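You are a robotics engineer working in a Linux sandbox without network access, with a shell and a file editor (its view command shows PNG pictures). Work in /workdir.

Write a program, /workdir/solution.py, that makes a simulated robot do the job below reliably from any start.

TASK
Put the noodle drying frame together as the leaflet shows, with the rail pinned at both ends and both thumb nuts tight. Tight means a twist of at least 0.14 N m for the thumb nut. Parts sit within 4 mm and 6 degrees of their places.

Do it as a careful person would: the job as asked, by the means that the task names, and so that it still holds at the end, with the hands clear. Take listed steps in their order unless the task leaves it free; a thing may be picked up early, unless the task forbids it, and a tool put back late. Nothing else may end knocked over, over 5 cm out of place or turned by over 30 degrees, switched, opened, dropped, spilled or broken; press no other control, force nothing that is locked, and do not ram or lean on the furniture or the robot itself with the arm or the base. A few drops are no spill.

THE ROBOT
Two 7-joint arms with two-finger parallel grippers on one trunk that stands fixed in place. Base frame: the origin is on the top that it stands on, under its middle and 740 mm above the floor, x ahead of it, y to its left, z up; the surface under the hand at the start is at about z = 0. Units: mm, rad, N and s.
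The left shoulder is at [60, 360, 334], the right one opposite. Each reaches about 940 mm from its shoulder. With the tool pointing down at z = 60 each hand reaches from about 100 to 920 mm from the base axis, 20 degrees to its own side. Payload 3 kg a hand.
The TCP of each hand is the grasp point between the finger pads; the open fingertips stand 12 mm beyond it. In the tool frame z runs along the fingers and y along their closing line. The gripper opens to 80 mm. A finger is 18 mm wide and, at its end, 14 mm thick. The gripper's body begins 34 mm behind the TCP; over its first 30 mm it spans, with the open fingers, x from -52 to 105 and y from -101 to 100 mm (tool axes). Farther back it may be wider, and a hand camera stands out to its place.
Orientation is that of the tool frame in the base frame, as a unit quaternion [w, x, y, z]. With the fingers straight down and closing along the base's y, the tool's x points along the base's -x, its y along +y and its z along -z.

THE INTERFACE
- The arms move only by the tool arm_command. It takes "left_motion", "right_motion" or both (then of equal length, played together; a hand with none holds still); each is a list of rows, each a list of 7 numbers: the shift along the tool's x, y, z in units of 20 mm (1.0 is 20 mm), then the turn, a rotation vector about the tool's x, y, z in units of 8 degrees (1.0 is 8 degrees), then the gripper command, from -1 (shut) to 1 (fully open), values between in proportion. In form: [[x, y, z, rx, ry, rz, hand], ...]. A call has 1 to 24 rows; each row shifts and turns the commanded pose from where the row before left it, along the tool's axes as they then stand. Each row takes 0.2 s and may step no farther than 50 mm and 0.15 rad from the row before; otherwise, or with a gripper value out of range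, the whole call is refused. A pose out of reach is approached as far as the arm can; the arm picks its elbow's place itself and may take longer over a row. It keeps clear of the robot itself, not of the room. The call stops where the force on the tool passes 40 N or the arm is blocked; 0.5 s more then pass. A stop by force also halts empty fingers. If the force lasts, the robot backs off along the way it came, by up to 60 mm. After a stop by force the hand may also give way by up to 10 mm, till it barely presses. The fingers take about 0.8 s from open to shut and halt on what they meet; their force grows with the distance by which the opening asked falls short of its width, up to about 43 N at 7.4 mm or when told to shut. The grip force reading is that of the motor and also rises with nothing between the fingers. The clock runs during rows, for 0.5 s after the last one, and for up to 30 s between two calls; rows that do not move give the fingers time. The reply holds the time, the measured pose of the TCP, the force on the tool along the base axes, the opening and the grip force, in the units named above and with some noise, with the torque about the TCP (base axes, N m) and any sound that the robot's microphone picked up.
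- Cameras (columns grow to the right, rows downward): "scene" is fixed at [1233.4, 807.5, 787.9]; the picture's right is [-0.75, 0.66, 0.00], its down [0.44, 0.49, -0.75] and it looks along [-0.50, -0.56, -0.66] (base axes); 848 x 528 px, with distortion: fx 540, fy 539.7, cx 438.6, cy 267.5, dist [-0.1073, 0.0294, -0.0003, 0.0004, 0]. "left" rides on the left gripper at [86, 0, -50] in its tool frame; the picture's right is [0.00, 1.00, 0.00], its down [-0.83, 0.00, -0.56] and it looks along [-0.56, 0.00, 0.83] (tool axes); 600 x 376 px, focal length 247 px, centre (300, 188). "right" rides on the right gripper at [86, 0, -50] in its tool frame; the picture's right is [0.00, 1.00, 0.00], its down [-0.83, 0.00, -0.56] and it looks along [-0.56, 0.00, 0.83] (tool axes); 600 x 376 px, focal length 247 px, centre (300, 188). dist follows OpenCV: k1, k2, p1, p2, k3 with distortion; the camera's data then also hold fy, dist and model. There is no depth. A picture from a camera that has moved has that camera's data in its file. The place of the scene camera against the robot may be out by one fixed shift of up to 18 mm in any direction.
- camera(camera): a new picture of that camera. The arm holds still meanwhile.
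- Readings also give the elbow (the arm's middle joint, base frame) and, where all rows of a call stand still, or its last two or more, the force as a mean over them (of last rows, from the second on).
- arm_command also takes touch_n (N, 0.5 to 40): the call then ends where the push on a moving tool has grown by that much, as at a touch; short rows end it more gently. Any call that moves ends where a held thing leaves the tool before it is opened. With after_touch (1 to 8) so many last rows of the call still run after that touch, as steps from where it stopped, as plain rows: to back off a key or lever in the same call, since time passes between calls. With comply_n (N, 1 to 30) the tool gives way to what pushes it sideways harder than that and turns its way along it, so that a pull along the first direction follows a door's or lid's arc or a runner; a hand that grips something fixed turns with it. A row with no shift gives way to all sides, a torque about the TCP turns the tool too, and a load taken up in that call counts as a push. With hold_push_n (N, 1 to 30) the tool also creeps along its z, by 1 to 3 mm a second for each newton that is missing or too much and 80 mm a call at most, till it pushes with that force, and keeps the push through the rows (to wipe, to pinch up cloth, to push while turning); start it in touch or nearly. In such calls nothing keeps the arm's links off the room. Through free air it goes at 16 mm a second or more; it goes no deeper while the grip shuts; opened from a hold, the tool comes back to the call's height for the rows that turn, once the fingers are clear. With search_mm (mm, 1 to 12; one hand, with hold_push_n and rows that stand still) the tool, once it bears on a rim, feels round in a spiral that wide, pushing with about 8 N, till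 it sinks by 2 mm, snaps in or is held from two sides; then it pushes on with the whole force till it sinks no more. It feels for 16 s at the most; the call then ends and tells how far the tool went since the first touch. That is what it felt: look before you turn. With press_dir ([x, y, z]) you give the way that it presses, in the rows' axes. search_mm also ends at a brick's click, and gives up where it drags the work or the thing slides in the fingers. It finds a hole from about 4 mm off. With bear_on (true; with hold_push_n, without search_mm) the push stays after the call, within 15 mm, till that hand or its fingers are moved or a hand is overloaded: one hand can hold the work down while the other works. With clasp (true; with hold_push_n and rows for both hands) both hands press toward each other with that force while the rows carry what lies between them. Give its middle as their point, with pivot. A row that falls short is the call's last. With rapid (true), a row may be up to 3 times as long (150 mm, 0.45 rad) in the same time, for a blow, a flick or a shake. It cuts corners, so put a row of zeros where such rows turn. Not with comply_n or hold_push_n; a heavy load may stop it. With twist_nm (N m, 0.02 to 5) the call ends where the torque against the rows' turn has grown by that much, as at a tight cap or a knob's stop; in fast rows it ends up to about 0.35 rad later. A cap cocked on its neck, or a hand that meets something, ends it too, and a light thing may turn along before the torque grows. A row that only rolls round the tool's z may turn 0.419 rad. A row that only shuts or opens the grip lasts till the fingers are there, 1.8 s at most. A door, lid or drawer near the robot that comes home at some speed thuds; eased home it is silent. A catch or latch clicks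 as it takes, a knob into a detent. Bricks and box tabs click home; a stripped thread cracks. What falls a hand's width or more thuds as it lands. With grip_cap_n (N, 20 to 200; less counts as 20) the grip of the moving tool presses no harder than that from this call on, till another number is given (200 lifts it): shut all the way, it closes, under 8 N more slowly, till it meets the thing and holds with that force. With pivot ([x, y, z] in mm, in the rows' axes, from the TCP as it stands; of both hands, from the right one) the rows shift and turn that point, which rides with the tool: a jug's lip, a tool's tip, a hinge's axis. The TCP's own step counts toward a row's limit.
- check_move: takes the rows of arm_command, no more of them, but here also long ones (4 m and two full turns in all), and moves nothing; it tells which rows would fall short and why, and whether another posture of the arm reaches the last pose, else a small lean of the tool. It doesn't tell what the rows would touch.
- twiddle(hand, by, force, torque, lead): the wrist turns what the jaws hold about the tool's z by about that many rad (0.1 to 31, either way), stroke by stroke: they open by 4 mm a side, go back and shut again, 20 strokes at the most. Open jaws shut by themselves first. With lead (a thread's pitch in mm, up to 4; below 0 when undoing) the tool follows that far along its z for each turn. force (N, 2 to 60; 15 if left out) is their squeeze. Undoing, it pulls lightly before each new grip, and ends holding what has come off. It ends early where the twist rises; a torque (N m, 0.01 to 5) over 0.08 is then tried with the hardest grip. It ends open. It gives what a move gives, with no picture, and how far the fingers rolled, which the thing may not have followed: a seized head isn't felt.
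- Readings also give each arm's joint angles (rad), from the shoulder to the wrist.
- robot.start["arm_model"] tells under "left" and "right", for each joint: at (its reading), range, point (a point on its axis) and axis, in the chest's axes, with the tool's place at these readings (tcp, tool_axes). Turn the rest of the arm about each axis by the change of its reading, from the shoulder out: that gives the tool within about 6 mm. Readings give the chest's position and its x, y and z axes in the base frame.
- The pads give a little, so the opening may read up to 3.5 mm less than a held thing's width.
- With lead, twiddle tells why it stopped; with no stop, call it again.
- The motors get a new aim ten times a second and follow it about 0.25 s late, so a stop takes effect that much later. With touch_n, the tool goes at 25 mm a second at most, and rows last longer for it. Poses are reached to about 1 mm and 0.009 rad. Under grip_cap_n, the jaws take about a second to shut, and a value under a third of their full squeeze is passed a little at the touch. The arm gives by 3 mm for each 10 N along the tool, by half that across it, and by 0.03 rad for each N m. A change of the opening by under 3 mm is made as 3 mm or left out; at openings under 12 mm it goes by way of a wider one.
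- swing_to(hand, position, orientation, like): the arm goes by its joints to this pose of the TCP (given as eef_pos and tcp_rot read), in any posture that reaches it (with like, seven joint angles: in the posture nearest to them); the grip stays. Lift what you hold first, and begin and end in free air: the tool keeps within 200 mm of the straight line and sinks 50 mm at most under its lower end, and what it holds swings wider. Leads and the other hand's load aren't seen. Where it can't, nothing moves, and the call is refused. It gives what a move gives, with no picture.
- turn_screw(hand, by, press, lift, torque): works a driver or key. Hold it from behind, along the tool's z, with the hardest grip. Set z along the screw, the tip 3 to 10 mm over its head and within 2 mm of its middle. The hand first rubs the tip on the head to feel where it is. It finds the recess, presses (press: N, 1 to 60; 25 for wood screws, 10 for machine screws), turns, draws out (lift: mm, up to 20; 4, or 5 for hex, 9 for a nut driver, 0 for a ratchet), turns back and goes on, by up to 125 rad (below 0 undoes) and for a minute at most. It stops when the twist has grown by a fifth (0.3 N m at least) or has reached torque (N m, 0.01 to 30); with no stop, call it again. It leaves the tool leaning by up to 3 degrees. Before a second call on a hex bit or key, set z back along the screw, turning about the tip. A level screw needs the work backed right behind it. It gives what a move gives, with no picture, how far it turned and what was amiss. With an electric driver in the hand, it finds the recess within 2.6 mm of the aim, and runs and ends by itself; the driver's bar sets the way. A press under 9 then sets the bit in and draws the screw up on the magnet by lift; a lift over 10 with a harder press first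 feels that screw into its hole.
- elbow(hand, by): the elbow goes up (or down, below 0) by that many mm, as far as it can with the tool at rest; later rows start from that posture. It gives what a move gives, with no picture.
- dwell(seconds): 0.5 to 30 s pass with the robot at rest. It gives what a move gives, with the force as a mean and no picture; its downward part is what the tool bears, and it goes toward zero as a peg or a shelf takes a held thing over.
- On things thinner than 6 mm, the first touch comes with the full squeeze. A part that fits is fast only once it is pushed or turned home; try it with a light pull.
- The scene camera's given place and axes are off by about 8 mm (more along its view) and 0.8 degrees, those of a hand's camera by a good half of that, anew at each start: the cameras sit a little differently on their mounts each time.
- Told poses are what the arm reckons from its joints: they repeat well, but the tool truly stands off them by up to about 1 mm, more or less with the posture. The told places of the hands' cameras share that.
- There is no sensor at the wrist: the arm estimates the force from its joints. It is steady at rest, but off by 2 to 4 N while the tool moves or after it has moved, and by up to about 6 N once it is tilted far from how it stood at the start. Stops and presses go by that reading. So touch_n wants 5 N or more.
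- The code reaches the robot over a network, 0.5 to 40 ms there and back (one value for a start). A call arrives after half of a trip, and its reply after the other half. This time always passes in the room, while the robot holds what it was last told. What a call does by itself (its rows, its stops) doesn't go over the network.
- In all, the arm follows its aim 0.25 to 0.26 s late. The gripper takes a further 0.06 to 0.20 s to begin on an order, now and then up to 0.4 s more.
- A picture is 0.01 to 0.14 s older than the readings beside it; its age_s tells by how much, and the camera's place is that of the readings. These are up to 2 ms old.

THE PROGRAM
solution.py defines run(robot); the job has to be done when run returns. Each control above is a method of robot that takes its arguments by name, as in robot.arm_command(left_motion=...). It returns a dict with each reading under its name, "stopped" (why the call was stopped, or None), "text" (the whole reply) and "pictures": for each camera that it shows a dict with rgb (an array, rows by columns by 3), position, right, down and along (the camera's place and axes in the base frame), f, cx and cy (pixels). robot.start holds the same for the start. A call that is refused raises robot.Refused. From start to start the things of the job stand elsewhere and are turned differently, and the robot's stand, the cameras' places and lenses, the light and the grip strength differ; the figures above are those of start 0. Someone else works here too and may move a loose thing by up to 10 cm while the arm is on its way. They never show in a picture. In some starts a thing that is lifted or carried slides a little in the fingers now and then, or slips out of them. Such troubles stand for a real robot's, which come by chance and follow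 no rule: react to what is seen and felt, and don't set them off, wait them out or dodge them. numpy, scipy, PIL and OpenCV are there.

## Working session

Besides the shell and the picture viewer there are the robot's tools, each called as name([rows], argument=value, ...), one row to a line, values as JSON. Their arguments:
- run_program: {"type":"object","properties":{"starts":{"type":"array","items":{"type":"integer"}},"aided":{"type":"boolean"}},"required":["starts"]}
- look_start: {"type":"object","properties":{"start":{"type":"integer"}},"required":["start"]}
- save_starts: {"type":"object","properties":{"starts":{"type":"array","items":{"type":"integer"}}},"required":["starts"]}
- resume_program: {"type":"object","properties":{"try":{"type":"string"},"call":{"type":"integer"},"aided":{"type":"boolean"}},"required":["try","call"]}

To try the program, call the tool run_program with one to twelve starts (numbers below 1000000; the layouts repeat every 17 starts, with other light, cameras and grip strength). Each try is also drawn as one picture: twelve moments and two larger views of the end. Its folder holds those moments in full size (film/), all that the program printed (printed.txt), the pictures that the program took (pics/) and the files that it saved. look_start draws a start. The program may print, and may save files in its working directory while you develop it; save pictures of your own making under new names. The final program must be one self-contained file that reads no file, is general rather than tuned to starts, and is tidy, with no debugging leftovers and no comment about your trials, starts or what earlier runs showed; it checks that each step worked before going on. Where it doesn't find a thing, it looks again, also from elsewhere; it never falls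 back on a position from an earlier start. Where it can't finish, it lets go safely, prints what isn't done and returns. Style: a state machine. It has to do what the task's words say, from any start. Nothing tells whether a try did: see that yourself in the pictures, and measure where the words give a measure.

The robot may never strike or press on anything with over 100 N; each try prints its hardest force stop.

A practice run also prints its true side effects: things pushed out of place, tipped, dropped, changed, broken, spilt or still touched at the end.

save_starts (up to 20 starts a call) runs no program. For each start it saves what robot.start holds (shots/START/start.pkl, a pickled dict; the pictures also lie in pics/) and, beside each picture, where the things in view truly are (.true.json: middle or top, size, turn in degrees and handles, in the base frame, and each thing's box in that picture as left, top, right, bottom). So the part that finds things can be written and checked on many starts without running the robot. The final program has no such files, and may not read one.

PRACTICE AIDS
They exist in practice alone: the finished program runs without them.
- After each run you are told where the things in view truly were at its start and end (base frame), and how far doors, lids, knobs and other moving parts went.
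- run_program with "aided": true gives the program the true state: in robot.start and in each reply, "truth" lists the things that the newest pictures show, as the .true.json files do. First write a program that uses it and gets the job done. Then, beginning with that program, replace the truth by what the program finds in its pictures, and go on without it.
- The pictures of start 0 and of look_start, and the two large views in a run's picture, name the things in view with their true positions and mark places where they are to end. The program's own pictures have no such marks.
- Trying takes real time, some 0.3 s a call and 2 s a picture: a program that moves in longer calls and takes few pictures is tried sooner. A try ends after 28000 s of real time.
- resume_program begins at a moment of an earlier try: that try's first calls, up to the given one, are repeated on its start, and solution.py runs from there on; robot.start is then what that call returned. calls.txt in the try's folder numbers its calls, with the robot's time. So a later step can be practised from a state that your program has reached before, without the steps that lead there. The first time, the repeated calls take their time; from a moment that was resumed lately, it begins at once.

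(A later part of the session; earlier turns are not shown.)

```bash
cd /workdir && cat src/h_picking.py
```

```text
# ----------------------------------------------------------------------------
# Choosing a grip and picking a part up
# ----------------------------------------------------------------------------

def handling(**values):
    return SimpleNamespace(**values)


def any_way_round(step):
    return [turn(Z, angle) for angle in range(0, 360, step)]


def grips(stations, tilts, rise=0.0):
    return [(station, tilt, rise) for station in stations for tilt in tilts]


END_FOR_END = any_way_round(180)
ROUND = {"pin": 18.0, "nut": 24.8, "rod": 12.0}     # widths
PIN_HEAD = [(8.5, -60, 0), (9.5, -52, 0), (8.5, -67, 0)]
TILTS = (0, -20, 20, -40)
SHOVE = 75.0                                        # how far a part that is hemmed in is pushed

# centre and axis: where and along what the part is gripped; bite: how far the fingertips reach
# below the centre; slack: opening over its width; grips: how far from the centre, with what tilt
# and how much higher, the best first; moving: grips that are good enough to move it elsewhere;
# seated: grips for a part that is in the frame; rests: the ways in which it may be put down.
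# A rail or an arm that lies on the wrong face is stood on end, to be taken by its other faces,
# and a nut that lies upside down is tipped on to its rim.
HANDLING = {
    "upright": handling(centre=(0, 0, 55), axis=Z, bite=6, slack=(14, 8, 4), symmetry=END_FOR_END,
                        grips=grips([0], (20, 15, 10, 0)), moving=grips((0, 40, -40, 90), TILTS), seated=[],
                        rests=RESTS["upright"]),
    "rail": handling(centre=(0, 0, 0), axis=X, bite=7.5, slack=(14, 8, 4),
                     symmetry=END_FOR_END + [turn(X, 180), turn(Y, 180)],
                     grips=grips([12 - RAIL_END], (25, 20, 15)) + grips([7], (-65, -72), RAIL_END - 18),
                     moving=grips((0, 60, 120), TILTS) + grips((0, 60, 120), (0, -20), 8) + [(-120, 20, 0)],
                     seated=[(-RAIL_END - 5, 25, 0), (RAIL_END + 5, -45, 0), (-25, 0, 0), (RAIL_END + 5, -78, 0)],
                     rests=[RESTS["rail"][0], shift(0, 0, RAIL_END) @ turn(Y, 90), RESTS["rail"][1]]),
    "arm": handling(centre=(0, 0, 11), axis=Y, bite=8, slack=(14, 8, 4), symmetry=END_FOR_END,
                    grips=grips([0], (0, -12, 12, -24, 24)) + [(4, -75, 0), (-4, 75, 0), (4, -66, 0)],
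                    moving=grips((47, 77, -77), TILTS) + grips((47, 77), [0], 8), seated=grips([0], (0, -12, 12), 2),
                    rests=[pose(), shift(0, 0, 108) @ turn(X, 90) @ shift(0, 0, -11), *RESTS["arm"][1:]]),
    "pin": handling(centre=(0, 0, 10), axis=Z, bite=6, slack=(14, 8, 4), symmetry=any_way_round(5),
                    grips=PIN_HEAD + [(-5, 20, 0), (-5, 10, 0), (-10, 20, 0), (-13, 25, 0)],
                    moving=PIN_HEAD + grips((0, -5), TILTS), seated=PIN_HEAD, rests=RESTS["pin"]),
    "nut": handling(centre=(0, 0, 8), axis=Z, bite=4, slack=(14, 8, 4), symmetry=any_way_round(15),
                    grips=grips([0], (0, -15, 25)) + [(3, -30, 0)],
                    moving=grips([0], (0, -15, -25)) + [(0, 25, -1.5), (3, -35, 0), (4, -45, 0), (3, -50, -1),
                                                        (3, -40, 2), (3, -45, 4), (3, -40, 5)],
                    seated=[(0, 0, 0)],
                    rests=RESTS["nut"][:2] + [shift(0, 0, 14) @ turn(Y, 105) @ shift(0, 0, -8), RESTS["nut"][2]]),
    "rod": handling(centre=(0, 0, 0), axis=X, bite=4.5, slack=(12, 5), symmetry=END_FOR_END,
                    grips=grips((0, 30, 60), (0, -15, 15, -30)), moving=grips((0, 70, 130, -130), TILTS),
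                    seated=grips((0, 40), (0, -15)), rests=RESTS["rod"][1:2]),
}


def fingertip_depth(tilt):
    """How far the lowest corner of the fingers stands under the TCP."""
    return 12 * np.cos(np.radians(tilt)) + 9 * abs(np.sin(np.radians(tilt)))


def held_round(part, local):
    """Whether the fingers are on the round side of a part whose pose is given in the tool's axes."""
    return part.kind in ROUND and abs(local[1, :3] @ HANDLING[part.kind].axis) < 0.7


def width_of(part, local):
    if held_round(part, local):
        return ROUND[part.kind]
    return float(np.ptp(corners(part.shape.hull.moved(local))[..., 1]))


def between_pads(part, local):
    """A held part's pose once the pads have squared and centred it."""
    if held_round(part, local):
        axis = local[:3, :3] @ HANDLING[part.kind].axis
        square = aligned(axis, axis * (1, 0, 1))
    else:
        across = local[:3, np.abs(local[1, :3]).argmax()]
        square = aligned(across, Y * np.sign(across[1]))
    local = square @ local
    return shift(0, -carry(local, part.shape.middle())[1], 0) @ local


def grip_groups(part, choices):
    """Groups of equivalent tool poses on a resting part, each with its cost.
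    A pin or a nut that lies on its side can also be taken by its ends."""
    h, T = HANDLING[part.kind], part.world()
    centre, middle, axis = carry(T, h.centre), carry(T, part.shape.middle()), T[:3, :3] @ h.axis

    def tool(point, yaw, tilt, rise=0.0):
        return shift(*point[:2], max(point[2] - h.bite + rise, 2.5) + fingertip_depth(tilt)) @ tool_turn(yaw, tilt)

    if abs(axis[2]) < 0.7:
        groups = [(way, [heading(way)]) for way in (axis, -axis)]
        for tilt, side in itertools.product((*TILTS, -60), both(90)) if part.kind in ("pin", "nut") else ():
            yield 3.0, [tool(middle, heading(axis) + side, tilt)]
    else:
        yaws = heading(T[:3, np.abs(T[2, :3]).argmin()]) + np.arange(0, 360, 10)
        groups = [(None, yaws)] if part.kind in ROUND else [(None, [yaw]) for yaw in yaws[::9]]
    for (k, (station, tilt, rise)), (way, yaws) in itertools.product(enumerate(choices), groups):
        yield 0.3 * min(k, 8), [tool(centre + station * (turn(Z, yaw)[:3, 0] if way is None else way), yaw, tilt, rise)
                                for yaw in yaws]


def best_route(arm, routes, opening, obstacles, near=None, tries=14, room=0.8):
    """Of the routes of the tool, the one that the arm follows best: cost, index, first posture."""
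    routes = np.array(routes)
    bulk = arm.hand_bulk(opening).moved(routes)
    gaps = bulk.gaps(obstacles, 8)
    costs = np.where(gaps.min((1, 2)) > room, (8 - gaps[..., :len(arm.palm)].min((1, 2))) / 8, np.inf)
    usable = np.flatnonzero(np.isfinite(costs))
    if not len(usable):
        return np.inf, None, None
    strain, joints = arm.postures(routes[usable], obstacles, near, tries)
    best = np.argmin(strain + costs[usable])
    return strain[best] + costs[usable[best]], usable[best], joints[best, 0]


def tool_routes(part, grip, paths):
    """The tool's routes that take a part so gripped along one of the paths, any way round."""
    routes = [[T @ S @ grip for T in path] for path in paths for S in HANDLING[part.kind].symmetry]
    return [route + [route[-1] @ shift(0, 0, -RETREAT)] for route in routes]


def covered(place, part):
    """Whether another part lies on a loose one."""
    others = Boxes.joined([p.shape.solid.moved(p.local) for p in place.loose() if p is not part and p.kind != "block"])
    lifted = np.array([shift(0, 0, rise) @ part.local for rise in (10, 20, 30)])
    return part.parent is None and part.shape.solid.moved(lifted).gaps(others).min() < -3


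def pick_options(place, part, choices, narrowly=False):
    """Yields the ways in which a hand can take a resting part, if need be with little room to spare."""
    obstacles = place.obstacles(ignoring=[part])
    own, pads = part.shape.hull.moved(part.world()), Boxes.spanning((both(9), both(4), (-6, 12)))
    for cost, tools in [] if covered(place, part) else grip_groups(part, choices):
        local = inverse(tools[0]) @ part.world()
        width, span = width_of(part, between_pads(part, local)), width_of(part, local)
        routes = [[shift(0, 0, rise) @ tool for rise in (HOVER + 10, 25, 12, 0)] for tool in tools]
        for hand in place.hands.values():
            arm = hand.slim_arm if narrowly else hand.arm
            if hand.arm.palm.moved(tools[0]).gaps(own).min() < 0.5 or pads.moved(tools[0]).gaps(own).min() > -3:
                continue
            for k, slack in enumerate(HANDLING[part.kind].slack):
                strain, best, joints = best_route(arm, routes, span + slack, obstacles, hand.joints)
                if np.isfinite(strain):
                    yield SimpleNamespace(cost=cost + strain + k, hand=hand, part=part, width=width, joints=joints,
                                          opening=span + slack, grip=inverse(part.world()) @ tools[best], rest=None)
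                    break


def can_be_gripped(place, part):
    return any(pick_options(place, part, HANDLING[part.kind].moving))


def best_option(place, options, paths):
    """Of the ways to take a part, the best from which the hand can go on along one of the paths."""
    best = None
    for option in sorted(options, key=lambda o: o.cost):
        if best is None or option.cost < best.cost:
            routes = tool_routes(option.part, option.grip, paths)
            obstacles = place.obstacles([option.part])
            cost = option.cost + best_route(option.hand.arm, routes, option.width + 5, obstacles)[0]
            if np.isfinite(cost) and (best is None or cost < best.cost):
                best = SimpleNamespace(**{**vars(option), "cost": cost})
    return best


def plan_pick(place, part, paths):
    return best_option(place, pick_options(place, part, HANDLING[part.kind].grips), paths)


IN_HAND = (0.5, 0.3, 0.5, 0.25, 0.3, 0.25)      # leeway of a held part, in the tool's axes
SLID = (3, 0.4, 3, 0.4, 4, 0.4)                 # the same once it has slid


@contextlib.contextmanager
def kept_lengthwise(part):
    """Keeps a rod from being slid along by fits to close views, which show its ends badly."""
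    before = part.local
    yield
    if part.kind == "rod":
        part.local = part.local @ shift((inverse(part.local) @ before)[0, 3], 0, 0)


def approach(place, plan):
    """Takes the open hand to over a part, as planned."""
    hand = plan.hand
    place.park(place.other(hand))
    hand.open()
    place.travel(hand, plan.joints, shift(0, 0, HOVER + 10) @ plan.part.world() @ plan.grip)


def descend(place, plan):
    """Lowers the fingers round the part."""
    hand, tool = plan.hand, plan.part.world() @ plan.grip
    hand.opening = plan.opening
    hand.glide(shift(0, 0, HOVER) @ tool, rest=3)
    if hand.glide(shift(0, 0, 18) @ tool, tool, step=5, rest=1, touch_n=15):
        hand.glide(shift(0, 0, HOVER) @ tool, step=12)
        if plan.part.parent is None:
            place.felt = Boxes.joined([place.felt, fingers(plan.opening).grown(-3).moved(tool)])
        raise Trouble(f"the hand met something over the {plan.part.kind}")


def take_hold(place, plan):
    hand = plan.hand
    descend(place, plan)
    hand.set_fingers(0)
    if abs(hand.gap - plan.width + 1.5) > 3.5:
        hand.set_fingers(plan.opening)
        raise Trouble(f"the fingers missed the {plan.part.kind}")
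    hand.held_width = plan.width


def pick_up(place, plan):
    """Takes a part as planned, after a close look at it, and lifts it."""
    hand, part = plan.hand, plan.part
    approach(place, plan)
    views = [place.picture(hand.name), place.picture("scene")]
    with kept_lengthwise(part):
        search(views[:1], part, place.parts, (4, 4, 0, 0, 0, 0))
        fit(views[:1], [part], {part: (1.5, 1.5, 0.7, 0.1, 0.1, 2)}, place.parts)
    if place.check_loose(views, part.local[:3, 3]):
        raise Trouble("something has been moved")
    take_hold(place, plan)
    place.felt = Boxes()
    part.attach(hand.name, between_pads(part, inverse(hand.pose) @ part.local))
    hand.load = part
    hand.glide(shift(0, 0, 10) @ hand.aim, shift(0, 0, HOVER + 10) @ hand.aim, step=15)


def onlookers(views, hand):
    """The leeway of the places that views are taken from, other than from this hand."""
    return {view.tools.get(view.mount.parent, view.mount): (1, 1, 1, *[0.15 if view.mount.parent else 0.08] * 3)
            for view in views if not (hand and view.mount is hand.mount)}


def check_grip(place, hand, views):
    """Finds how the held part sits in the fingers, also where it has slid; tells whether it could.
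    A nut that is seen along its axis shows too little for that."""
    part = hand.load
    if part.kind == "nut" and angle_between(hand.mount.local[:3, 3] - part.local[:3, 3], part.local[:3, 2]) < 17:
        return False
    first = fit(views, [part], {part: IN_HAND, **onlookers(views, hand)}, place.parts)
    if first.share(part) < 0.85:
        slid = Part(part.kind, part.anchor, hand.name)
        others = [p for p in place.parts if p is not part]
        with kept_lengthwise(slid):
            search(views, slid, others, (14, 0, 14, 0, 20, 0))
        second = fit(views, [slid], {slid: SLID, **onlookers(views, hand)}, others)
        if second.amount(slid) > 1.15 * first.amount(part) + 2:
            print('SLID',six(part.local),six(slid.local),first.share(part),second.share(slid),file=LOG)
            part.attach(hand.name, slid.local)
            return not second.under(0.45, slid)
    print('  grip',part.kind,round(first.share(part),2),round(first.amount(part)),file=LOG)
    return not first.under(0.45, part)


def let_go(hand, slack):
    """Opens the fingers a little and draws the hand back."""
    hand.load = None
    hand.set_fingers(hand.held_width + slack)
    hand.glide(hand.aim @ shift(0, 0, -15), hand.aim @ shift(0, 0, -RETREAT), step=12)


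def bring(place, hand, paths):
    """Carries the held part to the start of the best path; tells which one that is and
    relabels the part so that it follows the path as it stands."""
    part = hand.load
    symmetry = HANDLING[part.kind].symmetry
    routes, obstacles = tool_routes(part, inverse(part.local), paths), place.obstacles_for(hand)
    for room in (0.8, -0.7):
        cost, best, joints = best_route(hand.arm, routes, hand.gap + 5, obstacles, hand.joints, 40, room)
        if np.isfinite(cost):
            part.attach(hand.name, part.local @ inverse(symmetry[best % len(symmetry)]))
            place.travel(hand, joints, routes[best][0])
            return best // len(symmetry)
    raise NoRoom(f"the {part.kind} cannot be brought to its place as it is held")


def set_down_path(rest):
    return [shift(0, 0, rise) @ rest for rise in (HOVER, 20, 1.5)]


def spare_rests(place, part, rest):
    """Poses in which a part would rest that way on bare table, with room round it
    and away from the table's edges, the handiest first."""
    turns = []
    for T in (turn(Z, yaw) @ rest for yaw in range(0, 360, 45)):
        if all(apart(T @ S, other)[1] > 10 for S in HANDLING[part.kind].symmetry for other in turns):
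            turns.append(T)
    clear = 4 * cv2.distanceTransform(place.bare_table.astype(np.uint8), cv2.DIST_L2, 3)
    rests = np.array([shift(spot) @ T for spot in ground(REACH, 4)[::9, ::9][clear[::9, ::9] > 20] for T in turns])
    points = np.vstack([corners(part.shape.hull).reshape(-1, 3), part.shape.inner_points()[:60]])
    outlines = points @ rests[:, :2, :3].transpose(0, 2, 1) + rests[:, None, :2, 3]
    bare = sample(clear, (outlines - np.array(REACH)[:, 0]) / 4).min(1)
    inside = np.minimum(outlines - place.table_top[:, 0], place.table_top[:, 1] - outlines).min((1, 2))
    others = [p.shape.hull.moved(p.local) for p in place.parts if p is not part and p.parent is None]
    room = part.shape.hull.moved(rests).gaps(Boxes.joined(others + [place.site()]), 100).min(1)
    stretch = np.min([np.linalg.norm(rests[:, :2, 3] - h.arm.points[0, :2], axis=1) for h in place.hands.values()], 0)
    distance = np.linalg.norm(rests[:, :2, 3] - part.world(place.tools())[:2, 3], axis=1)
    costs = distance / 4 + 2 * np.maximum(np.abs(stretch - 570) - 110, 0) - 2 * room - 3 * np.minimum(inside, 170)
    cramped, chosen = (room < 35) | (bare < 30) | (inside < 60), []
    for k in np.lexsort((costs, cramped)):
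        if (room[k] > 15 and bare[k] > 20 and inside[k] > 30 and len(chosen) < 60
                and all(length(rests[k] - T) > 80 or length((rests[k] - T)[:3, :3]) > 0.1 for T in chosen)):
            chosen.append(rests[k])
    return chosen


def relays(place, part):
    """Yields, for each way in which a part may rest, the plans that put it down so on a spare spot."""
    choices = HANDLING[part.kind].moving
    options = list(pick_options(place, part, choices)) or list(pick_options(place, part, choices, narrowly=True))

    def plans(rests):
        misses = 0
        for rest in rests:
            plan = best_option(place, options, [set_down_path(rest)])
            if plan:
                plan.rest = rest
                yield plan
            misses = 0 if plan else misses + 1
            if misses > 30:
                return

    for way in HANDLING[part.kind].rests if options else []:
        yield plans(spare_rests(place, part, way))


def plan_relay(place, part, paths, future=None, limit=np.inf):
    """A way to move a part to a spot from which it can be taken along one of the paths
    for less than the limit, once things stand as they do in the future workplace."""
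    future = copy.copy(future or place)
    others = [p for p in future.parts if p is not part]
    for plans in relays(place, part):
        good = []
        for plan in plans:
            future.parts = others + [Part(part.kind, plan.rest)]
            onward = plan_pick(future, future.parts[-1], paths)
            if onward and onward.cost < limit:
                plan.cost += onward.cost
                good.append(plan)
                if len(good) == 4:
                    break
        if good:
            return min(good, key=lambda plan: plan.cost)
    return None


def plan_move(place, parts):
    """A way to move one of the parts that have not been moved yet to a spot with room round it."""
    return next((plan for part in parts if part not in place.moved
                 for plans in relays(place, part) for plan in plans), None)


def shoves(place, part):
    """Yields the ways in which shut fingers can push a loose part some way over the table."""
    hull, middle = part.shape.hull, carry(part.local, part.shape.middle())
    others = Boxes.joined([p.shape.hull.moved(p.world()) for p in place.parts if p is not part])
    for yaw in heading(part.local[:3, np.abs(part.local[2, :3]).argmin()]) + np.arange(0, 360, 90):
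        way = turn(Z, yaw)[:3, 0]
        strokes = np.array([shift(s * way) for s in np.linspace(0, SHOVE, 6)])
        gaps, end = hull.moved(strokes @ part.local).gaps(others, 3).min(1), (middle + SHOVE * way)[:2]
        if gaps.min() < gaps[0] - 3 or min(*(end - place.table_top[:, 0]), *(place.table_top[:, 1] - end)) < 80:
            continue
        behind = middle + (((corners(hull.moved(part.local)) - middle) @ way).min() - 15) * way
        for hand, tilt, round_about in itertools.product(place.hands.values(), TILTS, (0, 180)):
            tool = shift(*behind[:2], 2.5 + fingertip_depth(tilt)) @ tool_turn(yaw + round_about, tilt)
            route = [shift(0, 0, HOVER + 25) @ tool, shift(0, 0, 25) @ tool, *(strokes @ tool)]
            if hand.arm.hand_bulk(0).moved(np.array(route[:3])).gaps(hull.moved(part.local)).min() > 2:
                cost, _, joints = best_route(hand.arm, [route], 0, place.obstacles([part]), hand.joints)
                if np.isfinite(cost):
                    yield SimpleNamespace(cost=cost + abs(tilt) / 40, hand=hand, part=part, joints=joints, grip=None,
                                          route=route, rest=strokes[-1] @ part.local)


def plan_shove(place, parts, close):
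    """A way to push one of the parts that no fingers fit round, or one that is close to it, till they do."""
    future, stuck = copy.copy(place), [part for part in parts if not can_be_gripped(place, part)]
    for part in (part for part in stuck + close if stuck and part.kind != "rod"):
        for plan in sorted(shoves(place, part), key=lambda plan: plan.cost):
            pushed = Part(part.kind, plan.rest)
            future.parts = [pushed if p is part else p for p in place.parts]
            if any(can_be_gripped(future, pushed if p is part else p) for p in stuck):
                return plan
    return None


def shove(place, plan):
    """Pushes a part as planned; it then has to be found again."""
    hand = plan.hand
    place.park(place.other(hand))
    hand.open()
    place.travel(hand, plan.joints, plan.route[0])
    if place.check_loose([place.picture(hand.name), place.picture("scene")], plan.part.local[:3, 3]):
        raise Trouble("something has been moved")
    hand.set_fingers(0)
    hand.glide(*plan.route[1:], step=5, touch_n=15, rest=1)
    back = shift(-8 * unit((plan.rest - plan.part.local)[:3, 3])) @ hand.aim
    hand.glide(back, shift(0, 0, HOVER + 25) @ back, step=12)
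    hand.open()
    plan.part.local = plan.rest
    place.forget(plan.part)


def set_down(place, hand, rests):
    """Puts the held part down on the table in one of the poses, and sees whether it stays there."""
    part = hand.load
    rest = rests[bring(place, hand, [set_down_path(T) for T in rests])]
    seen = check_grip(place, hand, [place.picture(hand.name)])
    tool = rest @ inverse(part.local)
    stopped = hand.glide(shift(0, 0, 12) @ tool, shift(0, 0, -1) @ tool, step=4, touch_n=7, rest=1)
    if seen and stopped and hand.pose[2, 3] > tool[2, 3] + 5:
        hand.glide(shift(0, 0, HOVER) @ tool, step=12)
        place.bare_table &= np.linalg.norm(ground(REACH, 4) - rest[:3, 3] * (1, 1, 0), axis=2) > 40
        raise Trouble(f"something is in the way where the {part.kind} was to be put down")
    part.attach(None, rest)
    place.moved.append(part)
    let_go(hand, 12)
    hand.open()
    place.check_loose([place.picture(hand.name), place.picture("scene")], rest[:3, 3])


def put_aside(place, hand):
    """Puts the held part down wherever there is room for it."""
    place.park(place.other(hand))
    for way in HANDLING[hand.load.kind].rests:
        rests = spare_rests(place, hand.load, way)
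        for first in range(0, len(rests), 5):
            with contextlib.suppress(NoRoom):
                return set_down(place, hand, rests[first:first + 5])
    raise Trouble(f"there is no room to put the {hand.load.kind} down")
```

```bash
cd /workdir && cat src/j_job.py && cat src/g_cell.py
```

```text
# ----------------------------------------------------------------------------
# The job as a state machine: each state does one step and returns the next state
# ----------------------------------------------------------------------------

class Job:
    PATIENCE = 8        # troubles in a row after which the job is given up
    STEPS = 400         # and states in all

    def __init__(self, robot):
        self.robot, self.place = robot, Workplace(robot)
        self.slots, self.slot, self.plan = [], None, None
        self.troubles, self.inspected = 0, False

    def run(self, state):
        for _ in range(self.STEPS):
            try:
                print('STATE',state.__name__,file=LOG)
                state = state()
            except (Trouble, self.robot.Refused) as trouble:
                print(f"Trouble: {trouble}.")
                print('TROUBLE',trouble,file=LOG)
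                self.troubles += 1
                state = self.recover if self.troubles <= self.PATIENCE else None
            if not state:
                break
        self.finish()

    def holder(self):
        return next((hand for hand in self.place.hands.values() if hand.load), None)

    def survey(self):
        self.place.survey(self.troubles)
        self.slots, self.troubles = frame_slots(self.place.plank), 0
        return self.choose

    def choose(self):
        """Decides what is to be done next."""
        place, empty = self.place, [slot for slot in self.slots if not slot.part]
        if self.holder():
            return self.join if self.slot in empty and self.troubles < 2 else self.put_aside
        if place.last_seen is not None or any(place.missing(slot.kind) for slot in empty):
            place.seek()
        self.slot = next((slot for slot in self.slots if slot.part and not slot.settled), None)
        if self.slot:
            return self.settle
        if not empty:
            return None if self.inspected else self.inspect
        self.plan = empty == self.slots and len(place.moved) < 10 and plan_fetching(place)
        if not self.plan:
            self.plan, self.slot = plan_step(place, [slot for slot in empty if slot.kind == empty[0].kind])
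        print('PLAN',self.plan.part.kind,self.plan.hand.name,round(self.plan.cost,2),self.plan.part.local[:3,3],self.plan.grip is not None and six(self.plan.grip),self.plan.rest is not None and self.plan.rest[:3,3],'cpu',round(_time.process_time(),1),file=LOG)
        return self.push if self.plan.grip is None else self.pick

    def push(self):
        shove(self.place, self.plan)
        return self.choose

    def pick(self):
        pick_up(self.place, self.plan)
        return self.join if self.slot else self.relay

    def relay(self):
        set_down(self.place, self.holder(), [self.plan.rest])
        return self.choose

    def put_aside(self):
        if self.holder():
            put_aside(self.place, self.holder())
        return self.choose

    def join(self):
        place, hand, slot = self.place, self.holder(), self.slot
        self.inspected = False
        place.park(place.other(hand))
        check_grip(place, hand, [place.picture(hand.name)])
        if slot.kind == "rail":
            thread_rail(place, hand, slot)
        else:
            lower_into(place, hand, slot)
            leave_in(place, hand, slot, hand.load, ENTRIES[slot.kind].end)
        self.troubles = 0
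        return self.choose

    def settle(self):
        """Tightens a nut, which leaves the arm under it askew, or sets another part right."""
        self.inspected = False
        if self.slot.kind == "nut":
            tighten(self.place, self.slot)
            next(slot for slot in self.slots if slot.kind == "arm" and slot.host is self.slot.host).settled = False
        else:
            self.slot.settled = True
            self.slot.corrections += 1
            set_right(self.place, self.slot)
        self.troubles = 0
        return self.choose

    def check_hands(self):
        """Gives up what has slipped out of the fingers, and opens them where they are shut on something else."""
        self.place.read(self.robot.dwell(seconds=1))
        for hand in self.place.hands.values():
            if hand.load and hand.gap < 3:
                self.place.forget(hand.load)
                hand.load = None
            elif hand.load:
                hand.held_width = min(hand.held_width, hand.gap + 3)
            elif hand.opening == 0 and hand.gap > 3:
                hand.set_fingers(hand.gap + 8)

    def recover(self):
        """Frees the hands after a trouble; then all is looked at afresh."""
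        self.check_hands()
        if not self.slots:
            return self.survey
        self.place.unseen = Boxes()
        for hand in self.place.hands.values():
            if not hand.load and not hand.parked:
                self.place.back_off(hand)
        return self.inspect

    def inspect(self):
        """Looks the frame over and marks what has to be set right."""
        inspect_frame(self.place, self.slots)
        for slot in self.slots:
            if slot.part and length(slot.error()) > ASTRAY and HANDLING[slot.kind].seated and slot.corrections < 4:
                print('ASTRAY',slot.kind,slot.error(),file=LOG)
                slot.settled = False
        self.inspected = True
        return self.choose

    def finish(self):
        """Puts down what is still held, clears the hands away and tells how far the job is done."""
        parking = [functools.partial(self.place.park, hand) for hand in self.place.hands.values()]
        for step in [self.check_hands, self.put_aside, *parking, self.put_aside, *parking]:
            try:
                step()
            except (Trouble, self.robot.Refused) as trouble:
                print(f"Trouble: {trouble}.")
        undone = [slot.kind for slot in self.slots if not (slot.part and slot.settled and length(slot.error()) < 4)]
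        if undone or not self.slots:
            print("Not done:", ", ".join(undone) or "all of it")
        else:
            print("The frame is together." if self.inspected else "Not done: the last check of the frame")


def run(robot):
    job = Job(robot)
    job.run(job.survey)
# ----------------------------------------------------------------------------
# The workplace: what stands where, looking at it and moving among it
# ----------------------------------------------------------------------------

KIT = {"block": 1, "upright": 2, "rail": 1, "arm": 2, "rod": 6, "pin": 2, "nut": 2}
REACH = ((-60, 980), (-850, 1000))   # the part of the table that is searched
HOVER = 45.0                         # height over a thing at which the hand stands by
RETREAT = 40.0                       # how far the hand draws back from a thing
TABLE = Boxes.spanning(((-900, 1600), both(1600), (-200, 0)))
BEHIND = Boxes.spanning(((-900, 120), both(190), (0, 1100)), ((-900, -60), both(1600), (0, 220)))


def slab(height):
    """Stands for all things on the table up to a height, till they are found."""
    return Boxes.spanning(((170, 1600), both(1600), (0, height)))


def bare_table(views, parts=()):
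    """Which points of a fine grid over the table are bare but for the parts, and the table's extent."""
    points = ground(REACH, 4)
    bare = np.any([sample(colour_map(view, "table"), view.project(points)) > 0.5 for view in views], axis=0)
    bare = cv2.medianBlur(bare.astype(np.uint8), 3)
    for box in (box for part in parts for box in corners(part.shape.hull.grown(10).moved(part.local))):
        cv2.fillConvexPoly(bare, cv2.convexHull(((box - points[0, 0])[:, :2] / 4).astype(np.int32)), 1)
    _, labels, sizes, _ = cv2.connectedComponentsWithStats(cv2.morphologyEx(bare, cv2.MORPH_OPEN, np.ones((5, 5))))
    if len(sizes) < 2:
        raise Trouble("the table is not in view")
    top = points[labels == 1 + sizes[1:, cv2.CC_STAT_AREA].argmax(), :2]
    return bare > 0, np.percentile(top, (0.5, 99.5), axis=0).T


def slanted(azimuth, slant):
    """A direction that is slanted from straight down toward an azimuth."""
    return carry(tool_turn(azimuth, slant), Z)


class Workplace:
    def __init__(self, robot):
        self.robot = robot
        self.hands = {name: Hand(robot, name, self.read) for name in HANDS}
        self.scene_camera, self.table_colours = None, {}
        self.parts, self.plank = [], None
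        self.moved = []                     # the parts that have been put down elsewhere
        self.last_seen = None               # where a thing was that has gone missing
        self.unseen = slab(270)
        self.felt = Boxes()                 # where the fingers have met something unknown
        self.bare_table = self.table_top = None

    def read(self, reply):
        for hand in self.hands.values():
            hand.read(reply)

    def other(self, hand):
        return next(h for h in self.hands.values() if h is not hand)

    def tools(self):
        return {name: Node(hand.pose) for name, hand in self.hands.items()}

    def loose(self, kind=None):
        return [p for p in self.parts if p.parent is None and p.kind in KIT and kind in (None, p.kind)]

    def built(self):
        return [p for p in self.parts if isinstance(p.parent, Part)]

    def site(self):
        """The room that the finished frame takes up."""
        return Boxes.spanning((both(RAIL_END), both(108), (0, 236))).moved(self.plank.local)

    def missing(self, kind):
        return KIT[kind] - sum(p.kind == kind for p in self.parts)

    # -- moving about

    def obstacles(self, ignoring=()):
        """Everything that stands still: the table, the back of the robot and what is not held.
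        A rod that lies in its notches counts as being in their middle, and may be brushed."""
        standing = [p.shape.hull.moved(p.parent.world() @ p.anchor).grown(-1.5) if p.kind == "rod" and p.parent
                    else p.shape.hull.moved(p.world())
                    for p in self.parts if p not in ignoring and not isinstance(p.parent, str)]
        return Boxes.joined([TABLE, BEHIND, self.unseen, self.felt] + standing)

    def obstacles_for(self, hand):
        other = self.other(hand)
        return Boxes.joined([self.obstacles(), other.bulk().grown(8), other.arm.base])

    def travel(self, hand, joints, target):
        """Takes an arm through free air to a posture; what it holds is kept over the table."""
        hand.parked = False
        over = self.table_top + (70, -70) if hand.load else None
        for _ in range(8):
            path = hand.arm.path(hand.joints, joints, hand.hand_bulk(), self.obstacles_for(hand), over)
            if path is None:
                break
            if hand.follow(path, target):
                return
        raise NoRoom(f"no clear way for the {hand.name} arm")

    def go_to_best(self, hand, targets, costs, margin=20):
        """Takes the tool to the cheapest of the poses that leave it this much room, and opens empty fingers."""
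        targets, obstacles = np.array(targets), self.obstacles_for(hand)
        room = hand.arm.hand_bulk(OPEN, hand.load_bulk()).moved(targets).gaps(obstacles, margin + 15).min(1)
        costs = np.where(room >= margin, np.array(costs) + (margin + 15 - room) / 30, np.inf)
        order = [k for k in np.argsort(costs) if np.isfinite(costs[k])]
        for first in range(0, len(order), 48):
            batch = order[first:first + 48]
            strain, joints = hand.arm.postures(targets[batch, None], obstacles, hand.joints, 8)
            best = np.argmin(strain + costs[batch])
            if np.isfinite(strain[best]):
                self.travel(hand, joints[best, 0], targets[batch[best]])
                if not hand.load:
                    hand.open()
                return
        raise NoRoom(f"no room for the {hand.name} hand")

    def back_off(self, hand):
        """Draws a hand back or up, whichever gives it more room, if it needs any."""
        targets = np.array([hand.aim, hand.aim @ shift(0, 0, -RETREAT), shift(0, 0, RETREAT) @ hand.aim])
        room = hand.hand_bulk().moved(targets).gaps(self.obstacles_for(hand), 60).min(1)
        hand.glide(targets[room.argmax()], step=12, touch_n=20, rest=1)

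    def park(self, hand):
        if not hand.parked:
            targets = [shift(330, hand.side * 720, 380) @ tool_turn(yaw, 0) for yaw in range(0, 360, 45)]
            self.go_to_best(hand, targets, np.zeros(len(targets)))
            hand.parked = True

    # -- looking

    def picture(self, camera):
        picture = self.robot.camera(camera=camera)["pictures"][camera]
        mount, bulk = Node(self.scene_camera), []
        for name, hand in self.hands.items():
            if name == camera:
                hand.pose, mount = camera_pose(picture) @ inverse(hand.told_mount), hand.mount
            else:
                bulk += [hand.arm.link_bulk(hand.joints).grown(-6), hand.arm.palm.moved(hand.pose), hand.arm.base]
            bulk.append(fingers(hand.gap).grown(1.5).moved(hand.pose))
        view = View(picture, mount, self.tools(), Boxes.joined(bulk))
        colour = table_colour(view)
        if colour is not None:
            self.table_colours[camera] = colour
        view.table_colour = self.table_colours.get(camera, next(iter(self.table_colours.values()), np.zeros(3)))
        return view

    def aim_camera(self, hand, point, directions, distance, cost=lambda tool: 0.0):
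        """Has a hand's camera look at a point along one of the directions."""
        targets = [shift(point) @ aligned(-Z, direction) @ turn(Z, roll) @ DOWN @ shift(0, 0, -distance)
                   @ inverse(hand.mount.local) for direction in directions for roll in range(0, 360, 30)]
        self.go_to_best(hand, targets, [cost(tool) for tool in targets])

    def view_of(self, hand, *aim):
        self.aim_camera(hand, *aim)
        return self.picture(hand.name)

    def view_from_above(self, hand, point, distance):
        directions = [-Z] + [slanted(azimuth, slant) for slant in (20, 40) for azimuth in range(0, 360, 45)]
        return self.view_of(hand, point, directions, distance,
                            lambda tool: angle_between((tool @ hand.mount.local)[:3, 2], -Z) / 10)

    def close_views(self):
        """Pictures from the hands that are at the work."""
        return [self.picture(name) for name, hand in self.hands.items() if not hand.parked]

    def watch(self, hand, points, tools, along, slants=(50, 70), distance=210):
        """Has the other hand look at points, as nearly along a line as it can
        while it keeps clear of these poses of the hand."""
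        watcher, middle = self.other(hand), points.mean(0)
        screens = Boxes.joined([hand.bulk()] + [p.shape.solid.moved(p.world()) for p in self.built()])

        def cost(tool):
            eye = (tool @ watcher.mount.local)[:3, 3]
            return 8 * screens.hide(points, eye).mean() + 3 * (1 - abs(unit(eye - middle) @ along))

        self.unseen = Boxes.joined([hand.hand_bulk().moved(tool) for tool in tools])
        with contextlib.suppress(NoRoom):
            self.aim_camera(watcher, middle, [slanted(azimuth, slant) for azimuth in range(0, 360, 20)
                                              for slant in slants], distance, cost)
        self.unseen = Boxes()

    def overview(self, attempt):
        """Pictures of the whole table from high up, from other places at each attempt."""
        for hand in self.hands.values():
            hand.glide(shift(0, 0, max(0, 380 - hand.pose[2, 3])) @ hand.pose, step=45)
        for hand in self.hands.values():
            self.park(hand)
        views = [self.picture("scene")]
        middle = (bare_table(views)[1][0, 1] - 295) * X + carry(turn(Z, 140 * attempt), 70 * X) * (attempt > 0)
        for hand in self.hands.values():
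            self.park(self.other(hand))
            views += [self.view_from_above(hand, middle + hand.side * y * Y, 430) for y in (170, 500)]
        return views

    def views_round(self, point):
        """Three close pictures of a point from each hand, with the hand turned differently."""
        views, directions = [], [slanted(azimuth, 28) for azimuth in range(0, 360, 45)]
        for hand in reversed(self.hands.values()):
            self.park(self.other(hand))
            turns = [hand.pose]
            for _ in range(3):
                views.append(self.view_of(hand, point, directions, 270,
                                          lambda tool: sum(max(0, 80 - apart(tool, t)[1]) for t in turns) / 15))
                turns.append(hand.pose)
        return views

    def survey(self, attempt):
        """Looks the table over, corrects the cameras and finds the things."""
        self.parts, self.unseen = [], slab(270)
        self.scene_camera = camera_pose(self.robot.start["pictures"]["scene"])
        for hand in self.hands.values():
            hand.mount.local = hand.told_mount
        wide = self.overview(attempt)
        leaflet = find_leaflet(wide)
        planks = [p for view in wide[1:] for p in find("plank", [view], [], REACH, 1, RESTS["plank"], ROUGH)]
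        if not (leaflet and planks):
            raise Trouble("the plank and the leaflet are not both in view")
        plank = Part("plank", levelled(max(planks, key=lambda p: p.score).local))
        self.parts, self.unseen = [leaflet], slab(60)
        views = wide + self.views_round(plank.local[:3, 3])
        agreeing = calibrate(views, plank, [leaflet])
        if wide[0] not in agreeing or any(sum(v.mount is h.mount for v in agreeing) < 3 for h in self.hands.values()):
            raise Trouble("the cameras do not agree about the plank")
        fit(views, [leaflet], {leaflet: FLAT}, [plank], (10, 6, 3, 1.5))
        self.parts, self.plank = [leaflet, plank], plank
        for kind in KIT:
            self.parts += find(kind, wide, self.parts, REACH, KIT[kind], RESTS[kind][:2 if kind == "pin" else 1])
        things = self.parts[1:]
        result = fit(views, things, {**dict.fromkeys(things, FLAT), **camera_leeway(views)}, self.parts)
        print('SURVEY',len(agreeing),shares(result),len(things),file=LOG)
        if result.share(plank) < 0.85:
            raise Trouble("the plank has not stayed where it was")
        self.bare_table, self.table_top = bare_table(wide, [p for p in self.loose() if p.kind != "rod"])
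        self.scene_camera, self.unseen = wide[0].mount.local, Boxes()

    def still_there(self, views, part):
        """Whether a loose thing lies where it did; close views follow it if it has crept."""
        close, before = [view for view in views if view.mount.parent], part.local
        if part.kind == "rail" and rolled_over(close, part, self.parts):
            return False
        if colour_fit(close, part, self.parts)[1] < 0.45:
            colour, shown = colour_fit(views, part, self.parts)
            return shown < 0.6 or colour > 0.15
        if merit(views, part, self.parts, (2, 2, 0.3, 0.1, 0.1, 1.5)) > 0.5:
            part.local = before
            return True
        part.local = before
        search(views, part, self.parts, (7, 7, 0, 0, 0, 3))
        print('LOOSE',part.kind,six(before),six(part.local),file=LOG)
        return merit(views, part, self.parts, FLAT) > CONVINCING

    def check_loose(self, views, near=None):
        """Forgets the loose things that the views show to be gone, and tells which they are."""
        gone = [part for part in self.loose() if (near is None or length((part.local[:3, 3] - near)[:2]) < 330)
                and not self.still_there(views, part)]
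        for part in gone:
            print('GONE',part.kind,six(part.local),file=LOG)
            self.forget(part)
        return gone

    def forget(self, part):
        self.last_seen = part.world(self.tools())[:3, 3]
        self.parts.remove(part)

    def seek(self):
        """Looks for the missing things, from over where one was last seen and then from elsewhere."""
        spots = [(750, 170), (600, -170), (600, 500), (600, -500), (350, 500), (350, -500), (750, -100)]
        if self.last_seen is not None:
            x, y, _ = self.last_seen
            spots = [(x, y), (x - 130, y - 130), (x - 130, y + 130)] + spots
        self.unseen = slab(60)
        for x, y in spots:
            hand, views = self.hands["left" if y > 0 else "right"], []
            for aside in both(60):
                with contextlib.suppress(NoRoom):
                    self.park(self.other(hand))
                    views.append(self.view_from_above(hand, (min(x, 800), y + aside, 0), 330))
            views.append(self.picture("scene"))
            self.check_loose(views)
            for kind in filter(self.missing, KIT):
                self.parts += find(kind, views, self.parts, REACH, self.missing(kind))
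            print('SEEK',x,y,[(p.kind,six(p.local).tolist(),round(p.score,2)) for p in self.parts[-2:] if hasattr(p,'score')],list(filter(self.missing, KIT)),file=LOG)
            if not any(self.missing(kind) for kind in KIT if kind != "block"):
                break
        self.unseen, self.last_seen = Boxes(), None
```

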